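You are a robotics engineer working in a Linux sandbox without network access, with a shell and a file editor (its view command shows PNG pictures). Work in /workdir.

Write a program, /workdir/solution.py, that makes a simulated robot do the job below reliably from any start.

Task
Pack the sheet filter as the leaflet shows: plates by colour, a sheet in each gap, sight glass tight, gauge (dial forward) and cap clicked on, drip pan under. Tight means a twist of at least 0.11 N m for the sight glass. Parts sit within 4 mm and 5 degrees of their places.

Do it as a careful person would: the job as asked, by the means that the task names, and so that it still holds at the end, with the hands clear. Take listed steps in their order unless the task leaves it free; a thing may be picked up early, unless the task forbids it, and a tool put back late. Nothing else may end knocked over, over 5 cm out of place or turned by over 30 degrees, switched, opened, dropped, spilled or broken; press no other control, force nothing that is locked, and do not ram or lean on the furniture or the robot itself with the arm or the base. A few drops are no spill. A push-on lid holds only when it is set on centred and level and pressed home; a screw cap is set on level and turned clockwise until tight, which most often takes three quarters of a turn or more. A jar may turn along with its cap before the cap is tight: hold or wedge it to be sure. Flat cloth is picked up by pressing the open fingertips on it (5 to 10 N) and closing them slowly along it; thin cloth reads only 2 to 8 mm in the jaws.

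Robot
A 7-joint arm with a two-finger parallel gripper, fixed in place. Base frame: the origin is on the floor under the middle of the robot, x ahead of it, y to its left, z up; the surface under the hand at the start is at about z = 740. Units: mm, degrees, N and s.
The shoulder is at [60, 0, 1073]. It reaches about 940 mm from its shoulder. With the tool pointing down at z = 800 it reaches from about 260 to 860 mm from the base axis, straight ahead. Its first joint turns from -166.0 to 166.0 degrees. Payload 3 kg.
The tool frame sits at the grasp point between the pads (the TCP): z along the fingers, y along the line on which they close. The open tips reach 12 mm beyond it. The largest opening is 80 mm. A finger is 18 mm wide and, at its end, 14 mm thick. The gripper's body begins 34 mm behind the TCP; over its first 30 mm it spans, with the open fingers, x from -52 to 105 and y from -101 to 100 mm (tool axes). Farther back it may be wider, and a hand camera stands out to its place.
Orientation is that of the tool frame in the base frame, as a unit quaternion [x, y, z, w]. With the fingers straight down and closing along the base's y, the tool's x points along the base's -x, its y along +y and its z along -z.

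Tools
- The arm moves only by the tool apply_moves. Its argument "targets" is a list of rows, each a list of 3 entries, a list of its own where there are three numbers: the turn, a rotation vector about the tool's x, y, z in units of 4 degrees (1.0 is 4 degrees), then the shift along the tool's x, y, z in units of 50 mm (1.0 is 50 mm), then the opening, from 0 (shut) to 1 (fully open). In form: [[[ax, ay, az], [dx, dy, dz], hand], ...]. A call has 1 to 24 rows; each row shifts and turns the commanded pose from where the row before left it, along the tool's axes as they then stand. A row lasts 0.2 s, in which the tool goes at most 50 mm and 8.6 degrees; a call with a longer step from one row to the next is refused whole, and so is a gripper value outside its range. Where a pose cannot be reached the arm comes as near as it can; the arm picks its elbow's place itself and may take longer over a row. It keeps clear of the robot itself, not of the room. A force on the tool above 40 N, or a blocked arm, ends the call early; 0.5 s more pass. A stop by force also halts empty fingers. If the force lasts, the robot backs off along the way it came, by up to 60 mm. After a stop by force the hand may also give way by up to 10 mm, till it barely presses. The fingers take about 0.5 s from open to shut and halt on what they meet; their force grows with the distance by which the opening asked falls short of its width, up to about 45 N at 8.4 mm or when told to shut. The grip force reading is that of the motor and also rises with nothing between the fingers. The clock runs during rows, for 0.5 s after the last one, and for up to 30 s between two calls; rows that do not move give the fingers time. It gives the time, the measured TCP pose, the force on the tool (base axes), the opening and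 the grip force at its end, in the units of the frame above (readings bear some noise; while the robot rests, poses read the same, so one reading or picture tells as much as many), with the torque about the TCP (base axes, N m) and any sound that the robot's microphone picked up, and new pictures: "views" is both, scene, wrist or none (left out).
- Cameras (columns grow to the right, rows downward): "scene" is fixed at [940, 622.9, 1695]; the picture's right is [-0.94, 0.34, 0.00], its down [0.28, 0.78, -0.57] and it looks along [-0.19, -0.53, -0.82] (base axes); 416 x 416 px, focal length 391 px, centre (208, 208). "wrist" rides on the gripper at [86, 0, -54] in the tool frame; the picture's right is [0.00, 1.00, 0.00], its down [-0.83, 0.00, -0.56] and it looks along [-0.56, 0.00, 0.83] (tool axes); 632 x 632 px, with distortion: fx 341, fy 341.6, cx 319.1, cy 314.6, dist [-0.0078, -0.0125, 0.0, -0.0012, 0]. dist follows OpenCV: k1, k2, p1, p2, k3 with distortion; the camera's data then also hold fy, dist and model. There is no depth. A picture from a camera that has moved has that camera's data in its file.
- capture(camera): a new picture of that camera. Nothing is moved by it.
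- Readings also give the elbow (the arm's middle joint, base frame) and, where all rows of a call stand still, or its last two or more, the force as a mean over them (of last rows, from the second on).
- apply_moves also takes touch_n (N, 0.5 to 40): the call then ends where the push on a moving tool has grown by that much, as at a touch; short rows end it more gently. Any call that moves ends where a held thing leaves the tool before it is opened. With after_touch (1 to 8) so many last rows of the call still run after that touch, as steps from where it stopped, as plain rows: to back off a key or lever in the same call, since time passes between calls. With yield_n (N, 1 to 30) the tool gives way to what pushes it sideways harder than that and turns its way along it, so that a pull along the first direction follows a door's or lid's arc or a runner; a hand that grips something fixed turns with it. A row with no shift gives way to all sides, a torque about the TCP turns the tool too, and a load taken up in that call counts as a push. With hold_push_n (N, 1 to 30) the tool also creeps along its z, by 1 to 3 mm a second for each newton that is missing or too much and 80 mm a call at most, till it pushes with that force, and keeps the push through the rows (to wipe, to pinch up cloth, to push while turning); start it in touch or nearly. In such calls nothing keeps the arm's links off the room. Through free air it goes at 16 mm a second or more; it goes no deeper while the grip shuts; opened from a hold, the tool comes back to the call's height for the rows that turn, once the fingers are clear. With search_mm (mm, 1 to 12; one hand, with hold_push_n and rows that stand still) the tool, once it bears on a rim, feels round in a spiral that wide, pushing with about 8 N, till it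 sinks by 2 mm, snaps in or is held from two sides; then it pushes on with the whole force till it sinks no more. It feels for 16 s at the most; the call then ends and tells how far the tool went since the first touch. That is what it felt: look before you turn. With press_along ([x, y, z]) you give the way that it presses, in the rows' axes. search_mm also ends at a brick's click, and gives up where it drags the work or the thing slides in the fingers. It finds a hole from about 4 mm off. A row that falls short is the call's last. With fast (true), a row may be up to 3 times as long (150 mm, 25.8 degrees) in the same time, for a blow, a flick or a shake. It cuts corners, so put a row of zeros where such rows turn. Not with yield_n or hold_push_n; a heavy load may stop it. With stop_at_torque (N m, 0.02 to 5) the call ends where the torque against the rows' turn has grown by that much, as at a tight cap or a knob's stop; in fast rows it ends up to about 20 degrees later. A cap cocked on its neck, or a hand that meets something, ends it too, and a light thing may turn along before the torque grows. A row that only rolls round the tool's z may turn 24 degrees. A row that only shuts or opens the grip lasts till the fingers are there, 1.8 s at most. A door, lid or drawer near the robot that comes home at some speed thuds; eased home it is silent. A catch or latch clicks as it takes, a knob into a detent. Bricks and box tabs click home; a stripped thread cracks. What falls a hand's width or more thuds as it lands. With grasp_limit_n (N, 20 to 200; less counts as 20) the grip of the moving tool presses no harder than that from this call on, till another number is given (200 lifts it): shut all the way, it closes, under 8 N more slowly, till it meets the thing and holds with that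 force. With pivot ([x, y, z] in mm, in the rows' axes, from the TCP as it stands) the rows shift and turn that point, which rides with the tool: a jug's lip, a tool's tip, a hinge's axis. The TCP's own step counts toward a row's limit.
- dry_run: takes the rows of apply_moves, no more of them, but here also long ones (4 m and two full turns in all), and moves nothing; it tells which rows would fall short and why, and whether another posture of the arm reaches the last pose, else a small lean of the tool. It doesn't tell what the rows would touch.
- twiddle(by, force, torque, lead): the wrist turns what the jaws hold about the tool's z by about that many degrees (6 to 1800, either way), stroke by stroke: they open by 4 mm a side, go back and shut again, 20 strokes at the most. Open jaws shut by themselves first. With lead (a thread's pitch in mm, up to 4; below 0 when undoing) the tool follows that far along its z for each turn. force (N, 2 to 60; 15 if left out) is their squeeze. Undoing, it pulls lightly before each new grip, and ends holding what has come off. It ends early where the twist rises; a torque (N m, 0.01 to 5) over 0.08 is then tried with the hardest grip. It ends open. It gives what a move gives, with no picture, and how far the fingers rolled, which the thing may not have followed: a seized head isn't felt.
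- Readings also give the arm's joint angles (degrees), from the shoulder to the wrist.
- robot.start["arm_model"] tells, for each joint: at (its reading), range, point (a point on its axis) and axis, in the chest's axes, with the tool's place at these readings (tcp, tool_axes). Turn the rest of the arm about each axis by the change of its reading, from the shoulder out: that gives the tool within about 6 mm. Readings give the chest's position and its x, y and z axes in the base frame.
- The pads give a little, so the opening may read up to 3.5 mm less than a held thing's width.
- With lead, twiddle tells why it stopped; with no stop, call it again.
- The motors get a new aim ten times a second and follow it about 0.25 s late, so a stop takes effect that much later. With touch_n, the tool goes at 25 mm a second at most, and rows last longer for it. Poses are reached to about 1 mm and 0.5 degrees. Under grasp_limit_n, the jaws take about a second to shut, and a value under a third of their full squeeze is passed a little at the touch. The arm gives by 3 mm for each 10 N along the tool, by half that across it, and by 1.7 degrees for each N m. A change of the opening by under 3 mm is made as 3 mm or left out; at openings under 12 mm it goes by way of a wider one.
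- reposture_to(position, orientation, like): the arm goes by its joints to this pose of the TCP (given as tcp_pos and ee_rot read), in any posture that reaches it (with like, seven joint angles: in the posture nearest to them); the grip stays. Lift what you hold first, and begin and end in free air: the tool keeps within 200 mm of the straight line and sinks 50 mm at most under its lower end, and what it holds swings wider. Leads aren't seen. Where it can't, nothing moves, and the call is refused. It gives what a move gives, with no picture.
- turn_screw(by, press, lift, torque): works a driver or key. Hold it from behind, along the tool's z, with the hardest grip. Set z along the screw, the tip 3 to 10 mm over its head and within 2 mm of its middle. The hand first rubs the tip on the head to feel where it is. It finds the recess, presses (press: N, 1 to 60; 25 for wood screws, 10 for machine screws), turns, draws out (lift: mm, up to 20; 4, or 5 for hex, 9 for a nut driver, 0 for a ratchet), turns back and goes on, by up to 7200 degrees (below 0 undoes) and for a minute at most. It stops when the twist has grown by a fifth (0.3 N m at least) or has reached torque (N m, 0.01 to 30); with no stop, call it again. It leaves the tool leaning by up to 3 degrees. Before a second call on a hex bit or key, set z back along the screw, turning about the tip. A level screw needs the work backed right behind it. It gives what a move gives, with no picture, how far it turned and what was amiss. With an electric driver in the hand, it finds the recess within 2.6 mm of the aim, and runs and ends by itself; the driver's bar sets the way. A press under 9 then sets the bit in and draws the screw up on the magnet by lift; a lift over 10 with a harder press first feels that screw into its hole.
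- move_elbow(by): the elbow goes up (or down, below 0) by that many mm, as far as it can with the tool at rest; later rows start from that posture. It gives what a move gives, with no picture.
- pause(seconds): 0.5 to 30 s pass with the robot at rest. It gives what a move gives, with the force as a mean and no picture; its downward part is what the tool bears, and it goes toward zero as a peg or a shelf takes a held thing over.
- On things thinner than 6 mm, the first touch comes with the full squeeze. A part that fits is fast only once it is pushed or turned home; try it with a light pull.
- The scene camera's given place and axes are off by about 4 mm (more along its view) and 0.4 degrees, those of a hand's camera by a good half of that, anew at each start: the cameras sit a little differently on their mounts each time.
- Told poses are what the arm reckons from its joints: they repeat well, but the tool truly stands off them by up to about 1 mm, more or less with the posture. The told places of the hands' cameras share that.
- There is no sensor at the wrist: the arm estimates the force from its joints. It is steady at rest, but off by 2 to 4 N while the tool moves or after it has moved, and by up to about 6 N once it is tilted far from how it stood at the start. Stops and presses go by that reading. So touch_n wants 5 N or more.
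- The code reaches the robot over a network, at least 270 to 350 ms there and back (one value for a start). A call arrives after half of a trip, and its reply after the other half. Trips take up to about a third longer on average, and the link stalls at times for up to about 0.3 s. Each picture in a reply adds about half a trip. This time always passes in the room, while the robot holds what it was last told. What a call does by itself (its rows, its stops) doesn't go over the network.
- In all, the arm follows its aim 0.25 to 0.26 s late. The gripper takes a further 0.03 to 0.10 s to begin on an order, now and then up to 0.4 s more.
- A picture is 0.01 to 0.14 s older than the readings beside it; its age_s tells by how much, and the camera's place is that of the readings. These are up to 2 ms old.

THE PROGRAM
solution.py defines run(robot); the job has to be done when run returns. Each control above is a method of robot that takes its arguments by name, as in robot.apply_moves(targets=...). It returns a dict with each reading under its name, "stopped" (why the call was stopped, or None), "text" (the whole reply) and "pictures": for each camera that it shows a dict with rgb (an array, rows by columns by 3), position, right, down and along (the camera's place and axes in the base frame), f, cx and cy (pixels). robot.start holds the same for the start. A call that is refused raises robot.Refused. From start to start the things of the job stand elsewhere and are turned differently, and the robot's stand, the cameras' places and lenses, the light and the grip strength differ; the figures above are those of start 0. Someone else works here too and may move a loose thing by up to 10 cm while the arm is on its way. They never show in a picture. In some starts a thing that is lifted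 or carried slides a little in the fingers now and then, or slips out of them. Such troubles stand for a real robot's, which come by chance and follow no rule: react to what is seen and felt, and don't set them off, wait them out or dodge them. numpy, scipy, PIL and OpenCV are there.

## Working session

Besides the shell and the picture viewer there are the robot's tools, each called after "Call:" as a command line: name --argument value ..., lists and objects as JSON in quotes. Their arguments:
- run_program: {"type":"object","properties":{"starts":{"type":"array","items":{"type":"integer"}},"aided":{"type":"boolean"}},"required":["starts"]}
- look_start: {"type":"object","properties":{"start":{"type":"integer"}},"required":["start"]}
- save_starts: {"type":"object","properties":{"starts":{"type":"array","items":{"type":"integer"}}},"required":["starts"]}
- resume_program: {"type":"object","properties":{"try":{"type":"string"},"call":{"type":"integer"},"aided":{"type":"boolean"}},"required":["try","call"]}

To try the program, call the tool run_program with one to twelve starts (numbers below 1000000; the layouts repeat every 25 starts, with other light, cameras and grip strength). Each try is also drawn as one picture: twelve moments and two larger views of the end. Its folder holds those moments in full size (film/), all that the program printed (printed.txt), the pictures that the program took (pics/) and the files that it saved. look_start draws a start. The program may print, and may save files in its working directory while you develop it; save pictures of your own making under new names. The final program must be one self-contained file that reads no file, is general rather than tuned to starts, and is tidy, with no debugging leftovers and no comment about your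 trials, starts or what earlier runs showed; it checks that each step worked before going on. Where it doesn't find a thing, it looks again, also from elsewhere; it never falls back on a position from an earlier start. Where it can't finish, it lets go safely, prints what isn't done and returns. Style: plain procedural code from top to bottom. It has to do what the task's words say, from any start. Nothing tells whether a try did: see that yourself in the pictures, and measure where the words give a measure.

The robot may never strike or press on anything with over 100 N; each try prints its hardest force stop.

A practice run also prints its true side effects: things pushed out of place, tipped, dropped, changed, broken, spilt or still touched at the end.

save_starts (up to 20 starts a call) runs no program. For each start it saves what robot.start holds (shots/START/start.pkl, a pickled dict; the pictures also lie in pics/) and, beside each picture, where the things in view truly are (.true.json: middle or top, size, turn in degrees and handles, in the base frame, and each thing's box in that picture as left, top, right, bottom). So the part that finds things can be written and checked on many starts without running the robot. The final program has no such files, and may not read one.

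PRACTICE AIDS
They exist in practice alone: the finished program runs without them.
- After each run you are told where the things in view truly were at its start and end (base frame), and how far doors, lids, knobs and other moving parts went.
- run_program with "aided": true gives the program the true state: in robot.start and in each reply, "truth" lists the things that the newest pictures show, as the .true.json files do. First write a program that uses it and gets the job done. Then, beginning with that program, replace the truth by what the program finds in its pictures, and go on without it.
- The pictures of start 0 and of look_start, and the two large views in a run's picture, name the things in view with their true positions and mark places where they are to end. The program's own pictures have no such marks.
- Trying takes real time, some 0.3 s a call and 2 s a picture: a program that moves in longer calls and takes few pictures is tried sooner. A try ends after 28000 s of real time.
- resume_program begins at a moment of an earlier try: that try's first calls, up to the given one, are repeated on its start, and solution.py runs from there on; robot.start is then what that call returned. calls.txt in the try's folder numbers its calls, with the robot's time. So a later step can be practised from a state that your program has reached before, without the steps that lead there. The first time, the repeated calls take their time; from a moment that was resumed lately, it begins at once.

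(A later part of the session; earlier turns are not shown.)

```bash
cd /workdir; cat dev/src/j_handling.py
```

```text
# ---------------------------------------------------------------- taking and placing

def confirm(job, name, views, play, least, doubts=()):
    """Whether the pictures show a thing about where it is thought to be, or off that by one of the doubts.
    If so, its pose is brought up to date."""
    (shape, T), others = job["things"][name], others_than(job, name)
    seen, share = max((refine(views, shape, T @ doubt, others, play, (10, 7, 4, 3, 2))
                       for doubt in (pose(), *doubts)), key=lambda found: found[1])
    note(job, f"confirm{len(views)} {name} moved {np.round(apart(seen, T), 1)} colour {colour_share(views, shape, seen, others):.2f}", share, seen)
    keep(job, "confirm", views[-1], name, seen, T)
    if share < least or name in PLATES and colour_share(views, shape, seen, others) < 0.3:
        return False
    job["things"][name] = shape, seen
    return True


def find_dial(job, views):
    """Turns the gauge's model round if the pictures show the dark back where the dial should be."""
    T, evidence = job["things"]["gauge"][1], 0
    for view in views:
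        prepare(view, [])
        facing = unit(view["eye"][:3, 3] - carry(T, 52 * Z)) @ T[:3, 1]
        face = carry(T @ flat(0, 11 * np.sign(facing), 52), rod(12, 0 * Y, 0.1 * Y))
        column, row = np.round(project(view, face[in_sight(view, face, others_than(job, "gauge"))])).astype(int).T
        evidence += facing ** 3 * (view["colours"][COLOURS.index("black"), row, column] / 255 - 0.4).sum()
    log(job, f"dial {evidence:.1f}")
    job["things"]["gauge"] = GAUGE, T @ flat(0, 0, 0, 180 * (evidence < -0.3))


def locate(job, name):
    """Looks at a thing from two sides. If it isn't where it was, searches for it and looks at it again."""
    square_up(job, name)
    shape = job["things"][name][0]
    set_opening(job, 80)
    distances = 3 * shape["radius"] * np.array([1, 1.25, 1.6]) + 60 * (shape["radius"] < 70)
    for searched in (False, True):
        centre = middle_of(job, name)
        views = look_round(job, centre, distances, (-45, 45), name=name)
        if confirm(job, name, views, shape["play"], 0.55, shape["doubts"]) or searched:
            break
        find(job, name, shape, views + [look_at(job, centre, (330, 400), pitch=80)], centre, 150)
    if shape is GAUGE:
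        find_dial(job, views)
    square_up(job, name)


def come_in(job, name, tool, aside):
    """Feels the way down to a tool pose from a little above it."""
    slide(job, way_out(job, tool, 30, aside))
    if aside and feel_to(job, way_out(job, tool, 17, aside)) > 2.5 or feel_to(job, tool) > 2.5:
        job["hindered"].append(tool)
        raise Trouble(f"something is in the fingers' way to the {name}")


def go_out(job, aside=0):
    tool = job["aim"]
    for distance in (17, 50) if aside else (50,):
        slide(job, way_out(job, tool, distance, aside), 15)


def close_in(job, name, grip):
    """Brings the open fingers round a thing, after a last look at it from close by."""
    set_opening(job, grip["opening"])
    travel(job, way_out(job, job["things"][name][1] @ grip["pose"], 50, grip["aside"]))
    if not confirm(job, name, [take_picture(job)], (3, 3, 0, 0, 0, 3), 0.4):
        raise Trouble(f"the {name} is not where it was")
    come_in(job, name, job["things"][name][1] @ grip["pose"], grip["aside"])


def take_hold(job, name, grip):
    close_in(job, name, grip)
    set_opening(job, 0)
    if not has_hold(job, grip["thickness"]):
        set_opening(job, grip["opening"])
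        raise Trouble(f"the fingers missed the {name}")
    shape, T = job["things"].pop(name)
    job["held"] = grip | dict(name=name, shape=shape, pose=inverse(grip["pose"]), origin=T)


def check_hold(job):
    if not has_hold(job, job["held"]["thickness"]):
        raise Trouble(f"the {job['held']['name']} slipped out of the fingers")


def carrying(job, goal, height=0):
    """The tool pose that brings the held thing to a pose, or to a height above it."""
    return raised(goal @ inverse(job["held"]["pose"]), height)


def fit_in_hand(view, shape, expected, others):
    """The pose of a held thing, which may have slid and turned between the pads, and how well it fits."""
    tool, best = view["tool"], (-np.inf, 0, expected)
    down, closing, dial = unit(-tool[2, :3] * (1, 0, 1)), tool[:3, 1], expected[:3, 1]
    axes, play = tool[:3, :3], (1.5, 0.3, 1.5, 0.3, 2, 0.3)
    if shape is GAUGE and abs(dial @ closing) < 0.5:
        axes, play = np.c_[np.cross(closing, dial), closing, dial], (1.5, 0.3, 1, 0.3, 0.5, 3)
    for sunk, angle in [(sunk, angle) for sunk in range(0, 22, 3) for angle in (0, -4, 4, -9, 9, -15, 15)]:
        guess = tool @ pose(sunk * down, turn(Y, angle)) @ inverse(tool) @ expected
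        T, share = refine([view], shape, guess, others, play, (14, 8, 5, 3, 2), axes)
        merit = share - 0.003 * sum(apart(T, expected)) - 0.08 * bool(sunk or angle)
        if merit > best[0]:
            best = merit, share, T
        if best[0] > 0.85:
            break
    return best[1:]


def look_in_hand(job):
    """Sees how the thing sits between the fingers, in case it has slid."""
    check_hold(job)
    view, held = take_picture(job), job["held"]
    share, T = fit_in_hand(view, held["shape"], view["tool"] @ held["pose"], list(job["things"].values()))
    log(job, f"in hand {held['name']} {share:.2f} {(c := inverse(view['tool']) @ T @ inverse(held['pose']))[:3, 3].round(1)} {rotation_vector(c[:3, :3]).round(1)}")
    keep(job, "hand", view, held["name"], T, view["tool"] @ held["pose"])
    if share > 0.3:
        held["pose"] = inverse(view["tool"]) @ T


def release(job):
    """Eases off, opens the fingers a little and draws the hand back."""
    held, job["held"] = job["held"], None
    job["things"][held["name"]] = held["shape"], tool_pose(job) @ held["pose"]
    slide(job, raised(job["aim"], np.clip((tool_pose(job) - job["aim"])[2, 3], 0, 1.5)))
    set_opening(job, held["thickness"] + held["shape"]["release"])
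    go_out(job, held["aside"])


def set_down(job, goal, nudges=((0, 0),), slack=9, ledge=TABLE):
    """Lowers the held thing to a pose, or till the fingertips are at the height of a ledge. If it meets something on
    the way, lifts it and tries again a little aside."""
    for x, y in nudges:
        look_in_hand(job)
        aim, lift = goal @ flat(x, y, 0), job["held"]["shape"]["lift"]
        slide(job, carrying(job, aim, lift))
        slide(job, carrying(job, aim, lift - 22))
        tips = carry(carrying(job, aim), box(-9, 9, 0, 0, 12, 12))[:, 2].min()
        left = feel_to(job, carrying(job, aim, max(-1.5, ledge - tips)))
        check_hold(job)
        log(job, f"set down left {left:.1f} over {height_over(job, goal):.1f}")
        if left < slack:
            return
        slide(job, carrying(job, aim, lift))
    raise Trouble(f"the {job['held']['name']} doesn't go down")


def let_go(job):
    """Frees the hand after trouble. A thing that is still held is put back where it came from."""
    held = job["held"]
    if held and has_hold(job, held["thickness"]):
        home = job["homes"].get(held["name"], held["origin"])
        try:
            slide(job, raised(job["aim"], 25))
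            travel(job, carrying(job, home, held["shape"]["lift"]))
            set_down(job, home, ((0, 0), (1, 0), (-1, 0)))
        except Trouble:
            feel_to(job, raised(job["aim"], TABLE + 15 - job["aim"][2, 3]))
    if held:
        release(job)
    else:
        back_off(job)


def move(job, name, take, place, target, finish=set_down):
    """Takes a thing, carries it to a pose unless it sits there already, and fits it there."""
    there = misplacement(job, name, target)[0] < 8
    take_hold(job, name, take)
    log(job, f"took {name} lean {take['lean']} drop {take['drop']} o{take['opening']}")
    held = job["held"]
    held.update(pose=inverse(place["pose"]), origin=held["origin"] @ take["pose"] @ inverse(place["pose"]))
    if not there or apart(held["origin"], target)[1] > 8:
        slide(job, raised(job["aim"], held["shape"]["lift"]), 20)
        check_hold(job)
        travel(job, carrying(job, target, held["shape"]["lift"]))
    finish(job, target)
    release(job)


def drag(job, name, grip, shift):
    """Presses the fingers on a thing and draws it, with whatever lies on it, along the table."""
    names, tool = on_top_of(job, name), job["things"][name][1] @ grip["pose"]
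    log(job, f"room: drag {names} {(inverse(on_filter(job, 0, 0, 0))[:3, :3] @ shift).round()} lean {grip['lean']}")
    set_opening(job, grip["opening"])
    travel(job, way_out(job, tool, 50, grip["aside"]))
    come_in(job, name, raised(tool, 3), grip["aside"])
    push = dict(press_along=(-tool[2, :3]).tolist())
    send(job, rest_rows(job, 6), hold_push_n=8, **push)
    start = job["aim"] = tool_pose(job)
    slide(job, pose(shift) @ start, 4, hold_push_n=8, **push)
    send(job, rest_rows(job, 5), hold_push_n=1, **push)
    job["aim"] = tool_pose(job)
    job["things"] = shifted(job, names, (job["aim"] - start)[:3, 3] * (1, 1, 0))["things"]
    slide(job, raised(job["aim"], 3))
    go_out(job, grip["aside"])


def set_aside(job, other, name, wanted, ease):
    """Sets another part down where it leaves a thing as easy to take as is hoped for."""
    locate(job, other)
    shape, T = job["things"][other]
    here = rate_grips(job, other, T, shape["grips"])
    ways = [(*link(here, rate_grips(job, other, stand, shape["grips"], need=2)), stand)
            for stand in free_stands(job, other)]
    for cost, take, place, stand in sorted(ways, key=lambda way: way[0]):
        if take and ease_of(job | dict(things=job["things"] | {other: (shape, stand)}), name, wanted) >= ease:
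            log(job, f"room: aside {other} {cost:.0f}")
            return move(job, other, take, place, stand)
    raise Trouble(f"the {other} can't be set aside")


def make_room(job, name, goal):
    """Makes a thing easier to take: draws it, or its holder, along the table, or sets a part beside it aside.
    If none of that promises a hold, draws it towards open table."""
    wanted = rate_grips(job, name, goal, job["things"][name][0]["grips"], True)
    options = [(ease_of(shifted(job, on_top_of(job, base), shift), name, wanted), drag, base, grip, shift)
               for base in job["things"] if name in on_top_of(job, base) for grip, shift in plan_drags(job, base)]
    for other in [other for other in job["left"][-3:] if other != name and other in job["things"]]:
        without = job | dict(things={key: thing for key, thing in job["things"].items() if key != other})
        hope = 0.7 * ease_of(without, name, wanted)
        options.append((hope, set_aside, other, name, wanted, hope))
    ease = ease_of(job, name, wanted)
    options = [option for option in options if option[0] > ease] or [
        (gain, drag, name, grip, shift) for grip, shift in plan_drags(job, name)
        if (gain := openness(shifted(job, [name], shift), name) - openness(job, name)) > 1]
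    if not options:
        raise Trouble(f"there is no way to hold the {name}")
    _, action, *details = max(options, key=lambda option: option[0])
    action(job, *details)


def misplacement(job, name, goal):
    """How far a thing is from its place, and by what angle it is turned. Round things may face any way, and a sheet
    is judged by the part of it that shows."""
    shape, T = job["things"][name]
    angle = angle_between(T[:3, 2], goal[:3, 2]) if shape is GLASS or shape is CAP else apart(T, goal)[1]
    spot = 105 * Z if shape is SHEET else shape["middle"]
    return np.linalg.norm(carry(T, spot) - carry(goal, spot)), angle


def pan_on_its_way(job):
    """Whether the pan stands in line with the gap under the filter. Once it is well inside, the gap guides it."""
    local = inverse(on_filter(job, 0, 0, 0)) @ job["things"]["drip pan"][1]
    limit = 15 if local[1, 3] > -135 else 6
    return PAN_ENTRY - 8 < local[1, 3] < 0 and abs(local[0, 3]) < limit and abs(yaw_of(local)) < 0.7 * limit


def in_place(job, name, goal):
    distance, angle = misplacement(job, name, goal)
    log(job, f"off {distance:.1f} {angle:.1f}")
    return pan_on_its_way(job) if name == "drip pan" else distance < 3.2 and angle < 4


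def bring(job, name, goal, finish, most_lean=180):
    """Gets a thing to its place, beginning anew from wherever it is seen after anything goes wrong."""
    reason = f"the {name} is not seen in its place"
    for _ in range(10):
        fitted = finish in (slot_in, set_down)
        try:
            cost, take, place, target = plan_move(job, name, goal, most_lean)
            if np.isinf(cost):
                make_room(job, name, goal)
            elif target is not goal:
                move(job, name, take, place, target)
            else:
                move(job, name, take, place, goal, finish)
                fitted = True
                seen = name not in SHEETS and confirm(job, name, [take_picture(job)], (0.6,) * 5 + (2,), 0.4)
                if seen and in_place(job, name, goal):
                    job["things"][name] = job["things"][name][0], goal
                    return
        except Trouble as trouble:
            log(job, "TROUBLE", trouble)
            reason = str(trouble)
            let_go(job)
        locate(job, name)
        if fitted and in_place(job, name, goal):
            return
    raise Trouble(reason)
```

```bash
cd /workdir; cat dev/src/b_shapes.py dev/src/f_fitting.py
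```

```text
# ---------------------------------------------------------------- the things

def filter_solids():
    solids = []
    for s in (-1, 1):
        solids += [("green", np.vstack([box(s * 55.2, s * 79, -80, 80, 0, 141),
                                        box(s * 58.1, s * 77.4, -77.1, 77.1, 141, 144.3)])),
                   ("green", box(s * 79, s * 101.2, -57.6, 57.6, 0, 5.6)),
                   (None, box(-55, 55, s * 63.2, s * 71.8, 100, 116)),
                   (None, box(-55, 55, s * 32, s * 38, 29, 40)),
                   (None, rod(9, (s * 79, 0, 92), (s * 128, 0, 92))),
                   (None, rod(4.5, (s * 128, 0, 92), (s * 146, 0, 92)))]
        solids += [(None, np.vstack([box(x - 8.2, x + 8.2, s * 63.2, s * 71.8, 116, 127),
                                     box(x - 6, x + 6, s * 66.3, s * 71.8, 127, 131.5)]))
                   for x in (-26, 0, 26)]
    return solids + [(None, box(-55, 55, 73.5, 77, 0, 12))]


def make_grip(point, closing, lean, thickness, gap, cost=0, pointing=-Z, back=0, family=None):
    """A way to hold a thing: the tool's pose in the thing's axes, leaning about the line on which the jaws close.

    The grips of one family differ only by a turn about a round thing's axis."""
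    along = turn(closing, lean) @ pointing
    return dict(pose=pose(np.subtract(point, back * along), np.c_[np.cross(closing, along), closing, along]),
                thickness=thickness, opening=thickness + gap, cost=cost, family=family, lean=abs(lean),
                aside=0, drop=0)


def tip_depth(lean):
    """How far a leaning finger reaches below the grasp point."""
    return 12 * np.cos(np.radians(lean)) + 9 * abs(np.sin(np.radians(lean)))


def lying(middle, height, axis, degrees):
    """A rest in which a thing is turned about an axis, with its middle at a height above the table."""
    return pose(height * Z, turn(axis, degrees)) @ pose(np.negative(middle)), 360


def slot_rests(middle):
    """How a flat thing may stand in or about its holder after a fall: upright, on a corner, or leaning."""
    tipped = [(middle + 8, X, 10), (middle + 18, X, 22), (middle + 9, Y, 12), (middle + 6, Y, 27)]
    return [(pose(10 * Z), 180)] + [lying(middle * Z, *way) for way in tipped]


def ways_round(step):
    return [turn(Z, degrees)[:, 0] for degrees in range(0, 360, step)]


# A model's "rests" are the ways in which it may lie, each with the range of yaws that differ. Its "play" is how
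# far a fit may shift and turn it, and "doubts" are poses, in its own axes, that a fit may confuse. "lift" is how far
# it is lifted clear, "stands" how it may be set down meanwhile, and "pads" where the fingers may press on it.
LEVEL, WIDE, UPRIGHT, LOOSE = (8, 8, 0, 0, 0, 6), (20, 20, 0, 0, 0, 10), (8, 8, 3, 4, 4, 6), (6, 6, 6, 6, 6, 12)


def plate_model(colour):
    shape = make_shape([(colour, np.vstack([box(-9.85, 9.85, -59.6, 59.6, 0, 101.2),
                                            box(-6.8, 6.8, -59.6, 59.6, 101.2, 104.3)])),
                        (colour, box(-4.1, 4.1, -76, 76, 82, 93.6)),
                        (colour, box(-3.5, 3.5, -14.6, 14.6, 104.3, 126))])
    grips = [make_grip((0, 0, 106.3 + tip_depth(lean)), way, lean, 7, gap, cost)
             for way in (X, -X) for lean in range(-40, 41, 10) for gap, cost in ((23, 0), (5.5, 30))]
    grips += [make_grip((0, 0, 106.3 + tip_depth(lean)), way, lean, 29, 16, 60)
              for way in (Y, -Y) for lean in range(-30, 31, 10)]
    grips += [make_grip(116 * Z, way, side * lean, 29, 16, 100, back=8)
              for way in (Y, -Y) for side in (-1, 1) for lean in (45, 60, 68)]
    on_face = [lying(63 * Z, 10, Y, degrees) for degrees in (90, -90)]
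    return shape | dict(rests=slot_rests(63) + on_face[:1], play=UPRIGHT, grips=grips, lift=140, release=5.5,
                        stands=[(pose(), 360), *on_face], pads=[(x, 0, z) for x in (-10, 10) for z in (40, 60)])


def sheet_model():
    """A sheet is best taken deep in the jaws. It then slides the last bit of its way into the filter by itself."""
    grips = [make_grip((0, y, 107 - drop + tip_depth(lean)), way, lean, 4, gap,
                       cost + 4 * (16 - drop) + (0 if y * way[0] > 0 and -30 < lean < 0 else 50)) | dict(drop=drop)
             for y in (-28, 28) for way in (X, -X) for lean in range(-40, 41, 10) for gap, cost in ((20, 0), (9, 30))
             for drop in (16, 8, 0)]
    return make_shape([("grey", box(-2, 2, -60, 60, 0, 120))], 6, fewest=6) | dict(
        rests=slot_rests(60), play=UPRIGHT, grips=grips, lift=140, stands=[], release=9)


def row_model(shapes, pitch, length, height):
    """Flat things side by side in a holder, as one model."""
    places = [flat(pitch * (k - (len(shapes) - 1) / 2), 0, 10) for k in range(len(shapes))]
    solids = [(colour, carry(T, corners)) for shape, T in zip(shapes, places) for colour, corners in shape["solids"]]
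    holder = make_shape([(None, box(-length / 2, length / 2, -45, 45, 0, height))], 10) | dict(holder=True, lift=45)
    return make_shape(solids) | dict(rests=[(pose(), 360)], play=LEVEL, doubts=[pose(-pitch * X), pose(pitch * X)],
                                     parts=[(holder, pose()), *zip(shapes, places)])


def gauge_model():
    shape = make_shape([("black", np.vstack([rod(radius, (0, -y, 52), (0, y, 52), 32)
                                             for radius, y in ((24.9, 9.4), (23.4, 10.9))])),
                        ("white", rod(22.7, (0, -11, 52), (0, -10, 52), 32)),
                        ("brass", post(4.4, 1, 13.4)), ("brass", post(8.8, 13.4, 20.8, sides=6)),
                        ("brass", post(4.6, 20.8, 28))], 3)
    grips = [make_grip(52 * Z, way, lean, 22, 24, back=2) for way in (Y, -Y) for lean in range(-120, 121, 15)]
    grips += [make_grip(52 * Z, side * turn(Y, roll) @ X, lean, 50, 14, 10 + 0.2 * abs(roll) + 3 * back,
                        turn(Y, roll) @ -Z, back)
              for roll in range(-52, 53, 13) for side in (-1, 1) for lean in range(-140, 141, 10)
              for back in (2, 7, 12)]
    pads = [(x, y, z) for y in (-11, 11) for x, z in ((0, 52), (13, 52), (-13, 52), (0, 39), (0, 65))]
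    on_face, on_rim = [[lying(52 * Z, height, axis, s * degrees) for s in (1, -1)]
                       for height, axis, degrees in ((15, X, 90), (25, Y, 68))]
    return shape | dict(rests=[(pose(12 * Z), 360), *on_face, *on_rim], play=LOOSE, grips=grips, lift=45, release=14,
                        stands=[lying(52 * Z, 11, X, -90), lying(52 * Z, 11, X, 90), *on_rim], pads=pads)


def glass_model():
    shape = make_shape([("grey", post(16, 0, 13)), ("grey", post(14, 13, 56.5)),
                        ("grey", post(16, 56.5, 65.3)), ("brass", post(3.8, 65.3, 78))], 3)
    grips = [make_grip(z * Z, way, lean, 32, 20, back=4, family=(z, lean)) for way in ways_round(15)
             for z, leans in ((61, range(-120, 121, 15)), (7, (-135, -120, -105, -90, -75, 75, 90, 105, 120, 135)))
             for lean in leans]
    return shape | dict(rests=[(pose(6 * Z), 1), lying(33 * Z, 21, X, 90), lying(33 * Z, 34, X, 70)], play=LOOSE,
                        grips=grips, lift=45, release=16, stands=[(pose(), 1), lying(33 * Z, 16, X, 90)])


def cap_model():
    shape = make_shape([("yellow", post(10.9, 0, 12.8)),
                        ("yellow", np.vstack([post(10.9, 12.8, 17), post(9.1, 17, 19)])),
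                        (None, post(6.7, -0.1, 1))], 3, underside=True)
    grips = [make_grip((2 + tip_depth(lean)) * Z, way, lean, 22, 20, 0.3 * abs(lean), family=(lean,))
             for way in ways_round(15) for lean in range(-45, 46, 15)]
    grips += [make_grip(z * Z, way, lean, 22, 20, 40, back=9, family=(lean,)) for way in ways_round(15)
              for z, leans in ((13, (-60, -50, 50, 60)), (4, (-126, -120, 120, 126))) for lean in leans]
    return shape | dict(rests=[(pose(7 * Z), 1), lying(9.5 * Z, 15, X, 90)], play=(6, 6, 4, 0, 0, 12), grips=grips,
                        doubts=[pose(19 * Z, turn(X, 180))], lift=45, release=14,
                        stands=[(pose(), 1), lying(9.5 * Z, 19, X, 90)])


def pan_model():
    def tray(x, front, back, bevel, heights):
        half = (x, front), (x, back - bevel), (x - bevel, back)
        return np.array([(side * x, y, z) for side in (-1, 1) for x, y in half for z in heights])

    shape = make_shape([("grey", tray(51.9, -49.3, 92.7, 7.6, (0, 18))),
                        (None, tray(48.9, -46.3, 89.7, 5.8, (17, 18.05))),
                        ("grey", box(-11.8, 11.8, -92.9, -49.3, 0, 3.2)), ("black", post(8.8, 3.2, 28.2, y=-81.3))])
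    grips = [make_grip((0, -81.3, 6 + tip_depth(lean)), way, lean, 18, 18)
             for way in (X, -X) for lean in (-45, -30, -20, -10, 0, 10, 20, 30, 45)]
    grips += [make_grip((x, y, 4.5 + tip_depth(lean)), way, lean, 3, 19, 12 + 0.2 * abs(y - 10))
              for x in (-50.4, 50.4) for y in range(-33, 73, 7) for way in (X, -X)
              for lean in (-30, -15, -8, -4, 0, 4, 8, 15, 30)]
    grips += [make_grip((x, 91.2, 4.5 + tip_depth(lean)), way, lean, 3, 19, 60)
              for x in (-30, 0, 30) for way in (Y, -Y) for lean in (-15, 0, 15)]
    pads = [(x, y, 3) for x in (-25, 0, 25) for y in range(-28, 71, 4)]
    pads += [(x, y, 28.2) for x in (-12, 0, 12) for y in (-92, -86, -80)]
    return shape | dict(rests=[(pose(), 360)], play=LEVEL, grips=grips, lift=45, release=14, stands=[(pose(), 360)],
                        pads=pads, doubts=[pose(y * Y) for y in range(-99, 16, 6)])


def holder_push(closing, lean, y):
    """A tool pose with the shut fingertips beside the sheet holder's end, 15 mm from its last rib."""
    tool = make_grip((0, y, 16 + tip_depth(lean)), closing, lean, 0, 0)["pose"]
    return pose((101.5 - carry(tool, box(-9, 9, -14, 14, 5, 12))[:, 0].min()) * X) @ tool


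PORTS = make_shape([(None, post(11.2, 92, 128.5, x=-114)), (None, post(6, 127.5, 128.55, x=-114)),
                    (None, post(10.2, 92, 108.6, x=114)), (None, post(6.6, 108.6, 124, x=114, y=-1.8))], 2)
FILTER = make_shape(filter_solids() + PORTS["solids"]) | dict(rests=[(pose(), 360)], play=WIDE)
RED, BLUE, SHEET = plate_model("red"), plate_model("blue"), sheet_model()
PLATE_ROW, SHEET_ROW = row_model([RED, RED, BLUE, BLUE], 50, 200, 26), row_model([SHEET] * 5, 38, 192, 34)
GAUGE, GLASS, CAP, PAN = gauge_model(), glass_model(), cap_model(), pan_model()
# Ways to set the fingertips against the front of the pan's knob.
PAN_PUSHES = [make_grip((x, -90.1 - tip_depth(90 - lean), z + tip_depth(lean)), way, lean * way[0], 0, gap, 40 + abs(x))
              for x, gap in ((0, 0), (-7, 0), (7, 0), (-22, 30), (22, 30)) for z in (6, 11, 16) for way in (X, -X)
              for lean in (0, 3, 6, 9, 14, 22)]
HOLDER_PUSHES = [holder_push(way, lean, y) for way in ways_round(15) for lean in (0, 5, 10, 20) for y in (-15, 0, 15)]
BOARD = make_shape([("pale", box(-27.8, 27.8, -104.7, 104.7, 0, 8)), ("pale", post(13.8, 8, 23.6, y=-72.1)),
                    (None, post(5.4, 22.6, 23.65, y=-72.1))], margin=8) | dict(
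    rests=[(pose(), 360)], play=LEVEL, doubts=[pose(-15 * Y), pose(15 * Y)], holder=True,
    pads=[(x, y, 8) for x in (-14, 14) for y in range(-25, 96, 15)])
LEAFLET = make_shape([("grey", np.vstack([box(-210, 210, -96.5, -93, 0, 1), box(-210, 210, 55, 58, 263, 265)])),
                      (None, box(-210, 210, -94, 96.5, 0, 3))], 8, margin=15) | dict(
    rests=[(pose(), 360)], play=WIDE, doubts=[pose(x * X) for x in range(-210, 211, 21)])
RACK = make_shape([("brown", box(x - 14, x + 14, y - 5, y + 5, 20, 110)) for x in range(-84, 85, 42) for y in (-40, 40)]
                  + [(None, box(-112, 112, -62, 62, 0, 10)), ("pale", box(-105, 105, -20, 20, 9, 10.1))], 8) | dict(
    rests=[(pose(), 180)], play=LEVEL)


# ---------------------------------------------------------------- fitting models to pictures

def sample(image, pixels):
    spots = pixels.reshape(len(pixels), -1, 2).astype(np.float32)
    values = [cv2.remap(image, spots[k:k + 30000], None, cv2.INTER_LINEAR, borderMode=cv2.BORDER_REPLICATE)
              for k in range(0, len(spots), 30000)]
    return np.concatenate(values).reshape(pixels.shape[:-1] + image.shape[2:])


def hidden(shape, T, points, eye):
    """Which points the thing hides from the eye."""
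    points, eye = carry(inverse(T), points), carry(inverse(T), eye)
    covered = np.zeros(len(points), bool)
    sight = unit(points - eye)
    near = np.flatnonzero(np.linalg.norm(np.cross(shape["middle"] - eye, sight), axis=1) < shape["radius"])
    for faces in shape["faces"] if len(near) else ():
        here = points[near] @ faces[:, :3].T + faces[:, 3] + 0.3
        there = faces[:, :3] @ eye + faces[:, 3] + 0.3
        share = here / (here - there + 1e-12)
        enters = np.where(here > there, share, 0).max(1)
        leaves = np.where(here < there, share, 1).min(1)
        covered[near] |= np.maximum(enters, 0) < np.minimum(leaves, 1)
    return covered


def in_sight(view, points, things):
    pixels = project(view, points)
    seen = ((pixels > 5) & (pixels < view["size"] - 6)).all(1) & (carry(inverse(view["eye"]), points)[:, 2] > 15)
    for shape, T in [*view["blind"], *things]:
        seen[seen] = ~hidden(shape, T, points[seen], view["eye"][:3, 3])
    return seen


def outline(view, shape, T, others):
    """Points and directions of the thing's edges that the picture should show."""
    sight = unit(carry(inverse(T), view["eye"][:3, 3]) - shape["at"])
    f1, f2 = (sight * shape["n1"]).sum(1), (sight * shape["n2"]).sum(1)
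    sharp = (shape["n1"] * shape["n2"]).sum(1) < 0.9
    picked = np.flatnonzero((f1 * f2 < 0) | (sharp & (np.minimum(f1, f2) > 0.12)))
    picked = picked[in_sight(view, carry(T, shape["at"][picked]), [(shape, T), *others])]
    return carry(T, shape["at"][picked]), shape["along"][picked] @ T[:3, :3].T


def find_edges(view, points, along, reach):
    """For each point: the way to the nearest edge in pixels, its weight, and pixels gained per mm of shift."""
    pixels = project(view, points)
    tangent = unit(project(view, points + along) - pixels)
    normal = tangent[:, ::-1] * (1, -1)
    steps = np.arange(-reach - 1.5, reach + 1.51, 0.5)
    line = pixels[:, None] + steps[:, None] * normal[:, None]
    profile = sum(sample(view["image"], line + s * tangent[:, None]) for s in (-1.5, 0, 1.5)) / 3
    slope = np.linalg.norm(profile[:, 2:] - profile[:, :-2], axis=2)
    left, middle, right, steps = slope[:, :-2], slope[:, 1:-1], slope[:, 2:], steps[2:-2]
    merit = np.where((middle >= left) & (middle > right), np.sqrt(middle) * np.exp(-(steps / reach) ** 2), 0)
    best = np.arange(len(pixels)), merit.argmax(1)
    a, b, c = left[best], middle[best], right[best]
    offset = steps[best[1]] + 0.25 * np.clip((a - c) / np.minimum(a - 2 * b + c, -1e-6), -2, 2)
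    weight = np.where(merit[best] > 0, np.clip((b - 2.5) / 10, 0, 1), 0)
    gain = np.stack([((project(view, points + 0.1 * e) - pixels) * normal).sum(1) * 10 for e in np.eye(3)], 1)
    return offset, weight, gain


def refine(views, shape, T, others, play, reaches=(6, 4, 3, 2, 2), axes=np.eye(3), camera_play=(0,) * 6):
    """Fits a pose to the pictures. Gives it, and the share of its edges that were found in place.

    play tells how far the thing may shift along and turn about the given axes, camera_play the same
    for the camera on its mount."""
    scale = np.r_[play, camera_play] * np.tile(np.repeat([1, np.pi / 180], 3), 2)
    total, share = np.zeros(12), 0.0
    for reach in reaches:
        middle, rows = carry(T, shape["middle"]), []
        for view in views:
            points, along = outline(view, shape, T, others)
            if len(points):
                offset, weight, gain = find_edges(view, points, along, reach)
                eye = view["eye"]
                rows.append(np.c_[gain @ axes, np.cross(points - middle, gain) @ axes, -gain @ eye[:3, :3],
                                  -np.cross(points - eye[:3, 3], gain) @ eye[:3, :3], offset, weight])
        if sum(map(len, rows)) < 12:
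            return T, 0.0
        rows = np.vstack(rows)
        rates, offset, weight, step = rows[:, :12] * scale, rows[:, 12], rows[:, 13], np.zeros(12)
        for _ in range(5):
            trust = weight / (1 + ((offset - rates @ step) / (0.3 * reach)) ** 2)
            step = np.linalg.solve(rates.T * trust @ rates + 4 * np.eye(12), rates.T * trust @ offset - 4 * total)
        share = (weight * (np.abs(offset - rates @ step) < 1.2)).mean()
        total, step = total + step, step * scale
        swing = Rotation.from_rotvec(axes @ step[3:6]).as_matrix()
        T = pose(middle + axes @ step[:3], swing) @ pose(-middle) @ T
        for view in views:
            view["eye"] = view["eye"] @ pose(step[6:9], Rotation.from_rotvec(step[9:]).as_matrix())
    return T, share
```

```bash
cd /workdir; cat dev/src/i_grips.py; cat dev/src/z_dev.py
```

```text
# ---------------------------------------------------------------- choosing grips

def drawn_back(tools, distance=50):
    return tools @ pose(-distance * Z)


def way_out(job, tools, distance, aside):
    """Tool poses drawn back along the fingers. Where the hand is in under the filter's rails, it steps away from them
    on the first 17 mm, by no more than aside."""
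    back, front = drawn_back(tools, distance), on_filter(job, 0, -140, 0)
    depth = (tools[..., :3, 3] - front[:3, 3]) @ front[:3, 1]
    back[..., :3, 3] -= min(1, distance / 17) * np.clip(depth, 0, aside)[..., None] * front[:3, 1]
    return back


def hindrance(job, tools):
    """An added cost for tool poses like those on the way to which the hand has met something."""
    body = [(0, 100, -60, 1), (0, -100, -60, 1), (0, 0, 0, 1)]
    return sum(150 * (np.abs((tools - tool) @ np.transpose(body)).max((1, 2)) < 25) for tool in job["hindered"])


def rate_grips(job, name, T, grips, placing=False, need=1.0):
    """For each family of grips that the arm can make on a thing at a pose: the least cost, and the grip."""
    shape, best = job["things"][name][0], {}
    if not grips:
        return best
    tools = T @ np.array([grip["pose"] for grip in grips])
    tilt = np.degrees(np.arccos(np.clip(-tools[:, 2, 2], -1, 1)))
    openings = np.array([grip["thickness"] + shape["release"] if placing else grip["opening"] for grip in grips])
    lifted, bother = raised(tools, shape["lift"]), 0.6 * tilt + hindrance(job, tools)
    tools[:, 2, 3] += [placing * grip["drop"] for grip in grips]
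    paths = np.stack([tools, drawn_back(tools, 25), drawn_back(tools), lifted], 1)
    for opening in np.unique(openings[tilt < 70]):
        some = np.flatnonzero((openings == opening) & (tilt < 70))
        for k, cost in zip(some, rate_paths(job, paths[some], opening, (name,), need)[:, -1]):
            family, cost = grips[k]["family"] or id(grips[k]), cost + bother[k] + grips[k]["cost"] / 2
            if cost < best.get(family, (np.inf,))[0]:
                best[family] = cost, grips[k]
    return best


def link(taking, placing):
    """The cheapest way to take a thing and place it without changing the hold: cost, first grip and second grip."""
    return min(((taking[family][0] + placing[family][0], taking[family][1], placing[family][1])
                for family in taking if family in placing), key=lambda way: way[0], default=(np.inf, None, None))


def free_stands(job, name):
    """Poses in which a thing can be set down on bare table between the other things, within easy reach."""
    shape, others = job["things"][name][0], others_than(job, name)
    known = [carry(T, other["corners"] * (other is not LEAFLET))[:, :2] for other, T in job["things"].values()]
    hull = ConvexHull(np.vstack(known + [on_filter(job, 0, PAN_ENTRY - 60, 0)[:2, 3]])).equations
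    spots = carry(on_filter(job, 0, 0, 0), np.mgrid[-500:500:15, -400:400:15, 5:6].reshape(3, -1).T)
    spots = spots[(spots[:, :2] @ hull[:, :2].T + hull[:, 2] < -20).all(1)]
    room = np.minimum(distance_to(others, spots), distance_to(others, spots + 80 * Z))
    reach = np.linalg.norm((spots - job["arm"]["point"][0])[:, :2], axis=1)
    chosen = []
    for k in np.argsort(0.15 * np.abs(reach - 560) - room):
        roomy = room[k] > min(shape["radius"], 65)
        if roomy and len(chosen) < 6 and all(np.linalg.norm(spots[k] - spot) > 90 for spot in chosen):
            chosen.append(spots[k])
    stands = [flat(*spot[:2], TABLE, yaw) @ pose(-carry(rest, shape["middle"]) * (1, 1, 0)) @ rest
              for spot in chosen for rest, span in shape["stands"] for yaw in range(0, span, 45)]
    return [T for T in stands if distance_to(others, carry(T, shape["at"])).min() > 6]


def square_up(job, name):
    """Settles what no picture can tell: a lying glass's roll, and which way round a plate or a sheet is. A thing
    that seems to sink into the table is raised."""
    shape, T = job["things"][name]
    if name in PLATES + SHEETS:
        T = facing_front(job, T)
    if shape is PAN:
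        T = flat(*T[:2, 3], TABLE, yaw_of(T))
    if shape is GLASS and angle_between(T[:3, 2], Z) > 20:
        level = unit(np.cross(Z, T[:3, 2]))
        T = pose(T[:3, 3], np.c_[level, np.cross(T[:3, 2], level), T[:3, 2]])
    job["things"][name] = shape, raised(T, max(0, TABLE - carry(T, shape["corners"])[:, 2].min()))


def plan_move(job, name, goal, most_lean=180):
    """The next move of a thing towards its goal: its cost, the grips to take and to place it, and where it is placed.

    Where one hold won't do, the thing is first set down on the table, twice at the most."""
    square_up(job, name)
    shape, T = job["things"][name]
    here = rate_grips(job, name, T, shape["grips"])
    there = rate_grips(job, name, goal, [grip for grip in shape["grips"] if grip["lean"] <= most_lean], True)
    ways = [(*link(here, there), goal)]
    for stops in (1, 2):
        if min(way[0] for way in ways) < 150 * stops or not (here and there):
            break
        grips = [grip for grip in shape["grips"] if stops == 2 or grip["family"] or id(grip) in here.keys() | there]
        stands = free_stands(job, name)
        rated = [rate_grips(job, name, stand, grips, need=2) for stand in stands]
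        last = [link(some, there)[0] for some in rated]
        for stand, some, finish in zip(stands, rated, last):
            cost, take, place = link(here, some)
            if take and stops == 2:
                finish = min(link(some, other)[0] + rest + 40 for other, rest in zip(rated, last))
            ways.append((cost + finish + 40, take, place, stand))
    log(job, f"plan {name}: direct {ways[0][0]:.0f} best {min(w[0] for w in ways):.0f} of {len(ways)} here {len(here)} there {len(there)}")
    return min(ways, key=lambda way: way[0])


def ease_of(job, name, wanted):
    """How many ways there are to take a thing. The wanted ones count most, and those that lack some room a little."""
    shape, T = job["things"][name]
    return sum(weight * (20 if family in wanted else 1) for need, weight in ((2, 1), (-8, 0.2), (-25, 0.04))
               for family in rate_grips(job, name, T, shape["grips"], need=need))


def openness(job, name):
    """How clear of the others a thing lies, and how well within the arm's reach."""
    reach = np.linalg.norm((middle_of(job, name) - job["arm"]["point"][0])[:2])
    return min(gap_round(job, [name]), 20) - 0.1 * abs(reach - 480)


def on_top_of(job, base):
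    """The names of a thing and of those that lie or stand on it."""
    shape, T = job["things"][base]
    return [base] + [name for name in job["things"] if name != base and "holder" in shape
                     and (np.abs(carry(inverse(T), middle_of(job, name))) < shape["corners"].max(0))[:2].all()]


def shifted(job, names, shift):
    """The job as it would be with some things shifted."""
    return job | dict(things={name: (shape, pose(shift * (name in names)) @ T)
                              for name, (shape, T) in job["things"].items()})


def gap_round(job, names):
    points = np.vstack([carry(T, shape["at"]) for shape, T in map(job["things"].get, names)])
    return distance_to(others_than(job, *names), points).min()


def pad_grips(job, name):
    """Ways to press the nearly shut fingers on a thing from above."""
    shape, T = job["things"][name]
    pads = carry(T, np.reshape(shape.get("pads", []), (-1, 3)))
    if shape is not PAN:
        pads = pads[distance_to([(shape, T)], pads + 3 * Z) > 2]
    grips = [make_grip(pad + tip_depth(lean) * Z, turn(Z, yaw_of(T)) @ way, lean, 0, PAD_OPENING, 70 + 0.6 * lean)
             for pad in pads for way in ways_round(15) for lean in (0, 4, 8, 15, 30, 45)]
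    return [grip | dict(pose=inverse(T) @ grip["pose"]) for grip in grips]


def plan_drags(job, base):
    """The ways in which a thing can be drawn along the table, each as a grip and a shift.

    A holder stays within 40 mm of where it was found."""
    names, grips, ways = on_top_of(job, base), pad_grips(job, base), []
    if not grips:
        return ways
    shape, T = job["things"][base]
    home = job["homes"].setdefault(base, T) if "holder" in shape else T
    tools, gap = T @ np.array([grip["pose"] for grip in grips]), min(4, gap_round(job, names) - 1)
    first = rate_paths(job, np.stack([drawn_back(tools), tools], 1), PAD_OPENING, (base,))[:, -1]
    first += [grip["cost"] for grip in grips]
    some = np.flatnonzero(np.isfinite(first))
    for way in ways_round(30) if len(some) else ():
        shift = (home - T)[:3, 3] * (1, 1, 0) + 40 * way
        if all(gap_round(shifted(job, names, share * shift), names) > gap for share in (0.3, 0.6, 1)):
            ends = pose(shift) @ tools[some]
            paths = np.stack([pose(shift / 2) @ tools[some], ends, drawn_back(ends)], 1)
            cost = first[some] + rate_paths(job, paths, PAD_OPENING, names)[:, -1]
            if np.isfinite(cost.min()):
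                ways.append((grips[some[cost.argmin()]], shift))
    return ways


def note(job, name, rating, T):  # DEV
    if T is not None:
        F = job["things"]["filter"][1] if "filter" in job["things"] and name != "filter" else np.eye(4)
        L = inverse(F) @ T
        log(job, f"{name} {rating:.2f} {L[:3, 3].round(1)} yaw {yaw_of(L):.1f} tilt {angle_between(L[:3, 2], Z):.1f}")
    else:
        log(job, name + " none")


def log(job, *text):
    print(*text, file=job["robot"].txt, flush=True)


def keep(job, tag, view, name, *poses):
    import pickle
    with open("kept.pkl", "ab") as f:
        pickle.dump((tag, job["robot"].n, name, poses, {k: v[1] for k, v in job["things"].items()}), f)


_make_view = make_view


def make_view(picture, correction=np.eye(4), balance=None):
    return _make_view(picture, correction, np.float32(np.arange(256.0)[:, None] * (1, 1, 1)) if balance is None else balance)
```

```bash
cd /workdir; cat dev/wrap.py; for r in 047_start1084 046_start1059 046_start1051 047_start1061; do echo == $r; ls runs/$r; grep -n -i "gauge\|dial" runs/$r/log.txt | cut -c1-170 | tail -22; done
```

```text
"""dev wrapper: cached surveys, resuming"""
import sys,os,glob,pickle,time; sys.path.insert(0,'/workdir/dev')
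import main
from rec import Rec,read
real=main.survey; real_fit=main.fit_part
def go(robot,seed=True,resume=None,first=None,extra=None):
    t=time.time(); rec=Rec(robot)
    def survey(job):
        s=os.getcwd().split('start')[-1].split('_')[0]; f=f'/workdir/dev/surveys/{s}.pkl'
        if resume:
            import ov,kv
            path='/workdir/runs/'+resume[0]; th=[k for k in kv.kept(path) if k[1]<=resume[1]][-1][4]
            job['correction']=pickle.load(open(path+'/survey.pkl','rb'))[1]; job['things']={k:(ov.SH[k],T) for k,T in th.items()}; job['floor']=740
            job['reply']=[r for n,k,r in read(path) if not isinstance(r,str) and 'joint angles' in r and r['t']<=robot.start['t']][-1]
            job['aim']=main.tool_pose(job); job['hand']=main.width(job)/80
        elif seed and os.path.exists(f):
            import ov
            th,job['correction']=pickle.load(open(f,'rb')); job['things']={k:(ov.SH[k],T) for k,T in th.items()}; job['floor']=740
        else: real(job)
        for g in ([] if resume else [f])+['survey.pkl']: pickle.dump(({k:v[1] for k,v in job['things'].items()},job['correction']),open(g,'wb'))
        for n in main.PLATES+main.SHEETS: job['homes'].setdefault(n,job['things'][n][1])
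        if extra: extra(job)
    state=dict(on=first is None)
    def fit_part(job,name):
        state['on']|=name==first
        if state['on']: real_fit(job,name)
    if resume:
        rec.start=read('/workdir/runs/'+resume[0])[0][2]; rec.f=open('log.pkl','wb'); pickle.dump(('start',{},rec.start),rec.f)
    main.survey=survey; main.fit_part=fit_part
    main.run(rec); import resource; print(round(time.time()-t),"s",resource.getrusage(0).ru_maxrss//1024,"MB")
def faults(plan,last=None):
    """practice only: lets go of a thing after lifting it. plan: name -> list of (height, lean degrees)"""
    TH=main.take_hold
    def take_hold(job,name,grip):
        TH(job,name,grip)
        if plan.get(name):
            h,*more=plan[name].pop(0); main.slide(job,main.raised(job['aim'],h),20)
            if more: more[0](job)
            main.log(job,'FAULT',name,h); main.set_opening(job,grip['thickness']+8); main.set_opening(job,0)
    main.take_hold=take_hold
    global real_fit
    F=real_fit
    def fit(job,name):
        F(job,name)
        if name==last: raise main.Trouble('practice ends')
    real_fit=fit
def topple(x,y,yaw,axis,deg,height):
    def act(job):
        h=job['held']; S=h['shape']
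        if 'cap' in h['name']: main.slide(job,main.raised(job['aim'],20))
        T=main.on_filter(job,x,y,height,yaw)@main.pose(axes=main.turn(axis,deg))@main.pose(-S['middle'])
        best=min([(main.rate_paths(job,[[main.carrying(job,T@main.flat(0,0,0,a))]],30)[0,0],a) for a in ((0,180) if 'cap' not in h['name'] else range(0,360,30))])
        main.travel(job,main.carrying(job,T@main.flat(0,0,0,best[1])))
    return act
def tip_cap(deg,height):
    def act(job):
        h=job['held']; S=h['shape']; main.slide(job,main.raised(job['aim'],20))
        c=[main.on_filter(job,x,y,height,yaw)@main.pose(axes=main.turn(main.X,deg))@main.flat(0,0,0,a)@main.pose(-S['middle'])
           for x,y in ((170,-170),(230,-170),(260,-120),(100,-190)) for yaw in range(0,360,45) for a in range(0,360,30)]
        cost=main.rate_paths(job,[[main.carrying(job,T)] for T in c],30,need=5)[:,0]
        main.travel(job,main.carrying(job,c[cost.argmin()]))
    return act
== 047_start1084
calls.txt
film
film.png
kept.pkl
log.pkl
log.txt
pics
printed.txt
solution.py
survey.pkl
41:gauge 0.66 [356.  -79.1  10.7] yaw 73.1 tilt 89.6
328:confirm2 gauge moved [0.5 2.9] colour 0.94 0.67 [356.5 -79.   11.4] yaw 73.0 tilt 90.8
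329:dial 24.4
330:plan gauge: direct 155 best 155 of 193 here 169 there 319
334:confirm1 gauge moved [0.6 1.1] colour 0.88 0.62 [356.8 -79.5  13.5] yaw 71.9 tilt 90.8
338:took gauge lean 40 drop 0 o64
344:in hand gauge 0.40 [-1.   0.2  0.8] [ 0.8  0.1 -0.7]
356:confirm1 gauge moved [0.3 0.2] colour 0.66 0.51 [-113.5    0.6  115.1] yaw -0.1 tilt 0.4
== 046_start1059
calls.txt
film
film.png
kept.pkl
log.pkl
log.txt
pics
printed.txt
solution.py
survey.pkl
41:gauge 0.69 [356.1 -79.   11. ] yaw 73.3 tilt 89.8
333:confirm2 gauge moved [1.5 2.4] colour 0.95 0.64 [356.1 -79.2  12.7] yaw 73.0 tilt 91.4
334:dial 25.6
335:plan gauge: direct 156 best 156 of 193 here 179 there 319
339:confirm1 gauge moved [0.6 0.1] colour 0.94 0.60 [355.5 -79.2  13.5] yaw 73.1 tilt 91.4
343:took gauge lean 50 drop 0 o64
349:in hand gauge 0.49 [-0.9 -0.2  0.4] [-0.   0.1  0. ]
362:confirm1 gauge moved [0.5 0.2] colour 0.77 0.64 [-114.7    0.7  116.6] yaw -0.7 tilt 0.2
== 046_start1051
calls.txt
film
film.png
kept.pkl
log.pkl
log.txt
pics
printed.txt
solution.py
survey.pkl
41:gauge 0.60 [ 427.1 -148.     9.7] yaw -20.2 tilt 89.0
321:confirm2 gauge moved [1.5 1. ] colour 0.78 0.70 [ 426.6 -147.3    9.8] yaw -21.1 tilt 88.9
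322:dial 19.9
323:plan gauge: direct inf best 290 of 193 here 8 there 231
328:confirm1 gauge moved [0.5 0.4] colour 0.74 0.69 [ 426.5 -146.7   11.1] yaw -20.7 tilt 88.9
332:took gauge lean 90 drop 0 o64
338:in hand gauge 0.61 [-0.2  0.6  0. ] [ 0.  -0.   4.5]
354:confirm2 gauge moved [2.2 4.5] colour 0.89 0.70 [149.2  51.3  10.6] yaw -91.4 tilt 90.9
355:dial 26.7
356:plan gauge: direct 153 best 153 of 193 here 68 there 231
360:confirm1 gauge moved [0.9 0.4] colour 0.77 0.61 [150.1  51.   13.5] yaw -91.7 tilt 90.9
364:took gauge lean 40 drop 0 o64
370:in hand gauge 0.47 [-0.   0.3  1.3] [ 0.9  0.  -0.7]
382:confirm1 gauge moved [0.6 0.4] colour 0.71 0.57 [-114.3   -1.1  116.5] yaw -0.5 tilt 0.5
== 047_start1061
calls.txt
film
film.png
kept.pkl
log.pkl
log.txt
pics
printed.txt
solution.py
survey.pkl
389:room: drag ['gauge'] [-28.  28.   0.] lean 45
405:confirm2 gauge moved [1.9 7.3] colour 0.68 0.44 [303.6 -23.5  16.3] yaw -24.8 tilt 91.4
408:gauge 0.58 [305.  -27.8  12. ] yaw -26.9 tilt 90.4
413:confirm2 gauge moved [0.5 0.4] colour 0.83 0.82 [305.3 -27.8  11.6] yaw -27.0 tilt 90.1
414:dial 26.6
415:plan gauge: direct inf best inf of 1 here 0 there 220
416:room: drag ['gauge'] [-28.  28.   0.] lean 15
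432:confirm2 gauge moved [3.8 8.7] colour 0.74 0.51 [276.8  -1.4   8.7] yaw -20.7 tilt 87.4
435:gauge 0.65 [282.6  -4.6  10.8] yaw -27.1 tilt 89.9
440:confirm2 gauge moved [0.7 0.4] colour 0.72 0.85 [282.4  -4.4  11.4] yaw -27.0 tilt 90.3
441:dial 8.7
442:plan gauge: direct inf best 295 of 193 here 40 there 220
446:confirm1 gauge moved [0.2 0. ] colour 0.90 0.76 [282.4  -4.5  11.5] yaw -27.0 tilt 90.3
450:took gauge lean 100 drop 0 o64
456:in hand gauge 0.39 [0.1 0.3 2.7] [-0.1 -0.4 -0.5]
470:confirm2 gauge moved [3.9 4.3] colour 0.76 0.78 [-184.4   30.1   11.5] yaw -49.0 tilt 89.8
471:dial 13.5
472:plan gauge: direct 151 best 151 of 193 here 126 there 220
476:confirm1 gauge moved [1.2 0.1] colour 0.88 0.75 [-185.5   29.9   11.5] yaw -49.0 tilt 89.8
480:took gauge lean 50 drop 0 o64
486:in hand gauge 0.64 [ 1.3  0.1 -0.3] [ 0.3 -4.1 -0.4]
497:confirm1 gauge moved [0.2 0.2] colour 0.90 0.54 [-114.8    0.2  115.1] yaw 0.1 tilt 0.9
```

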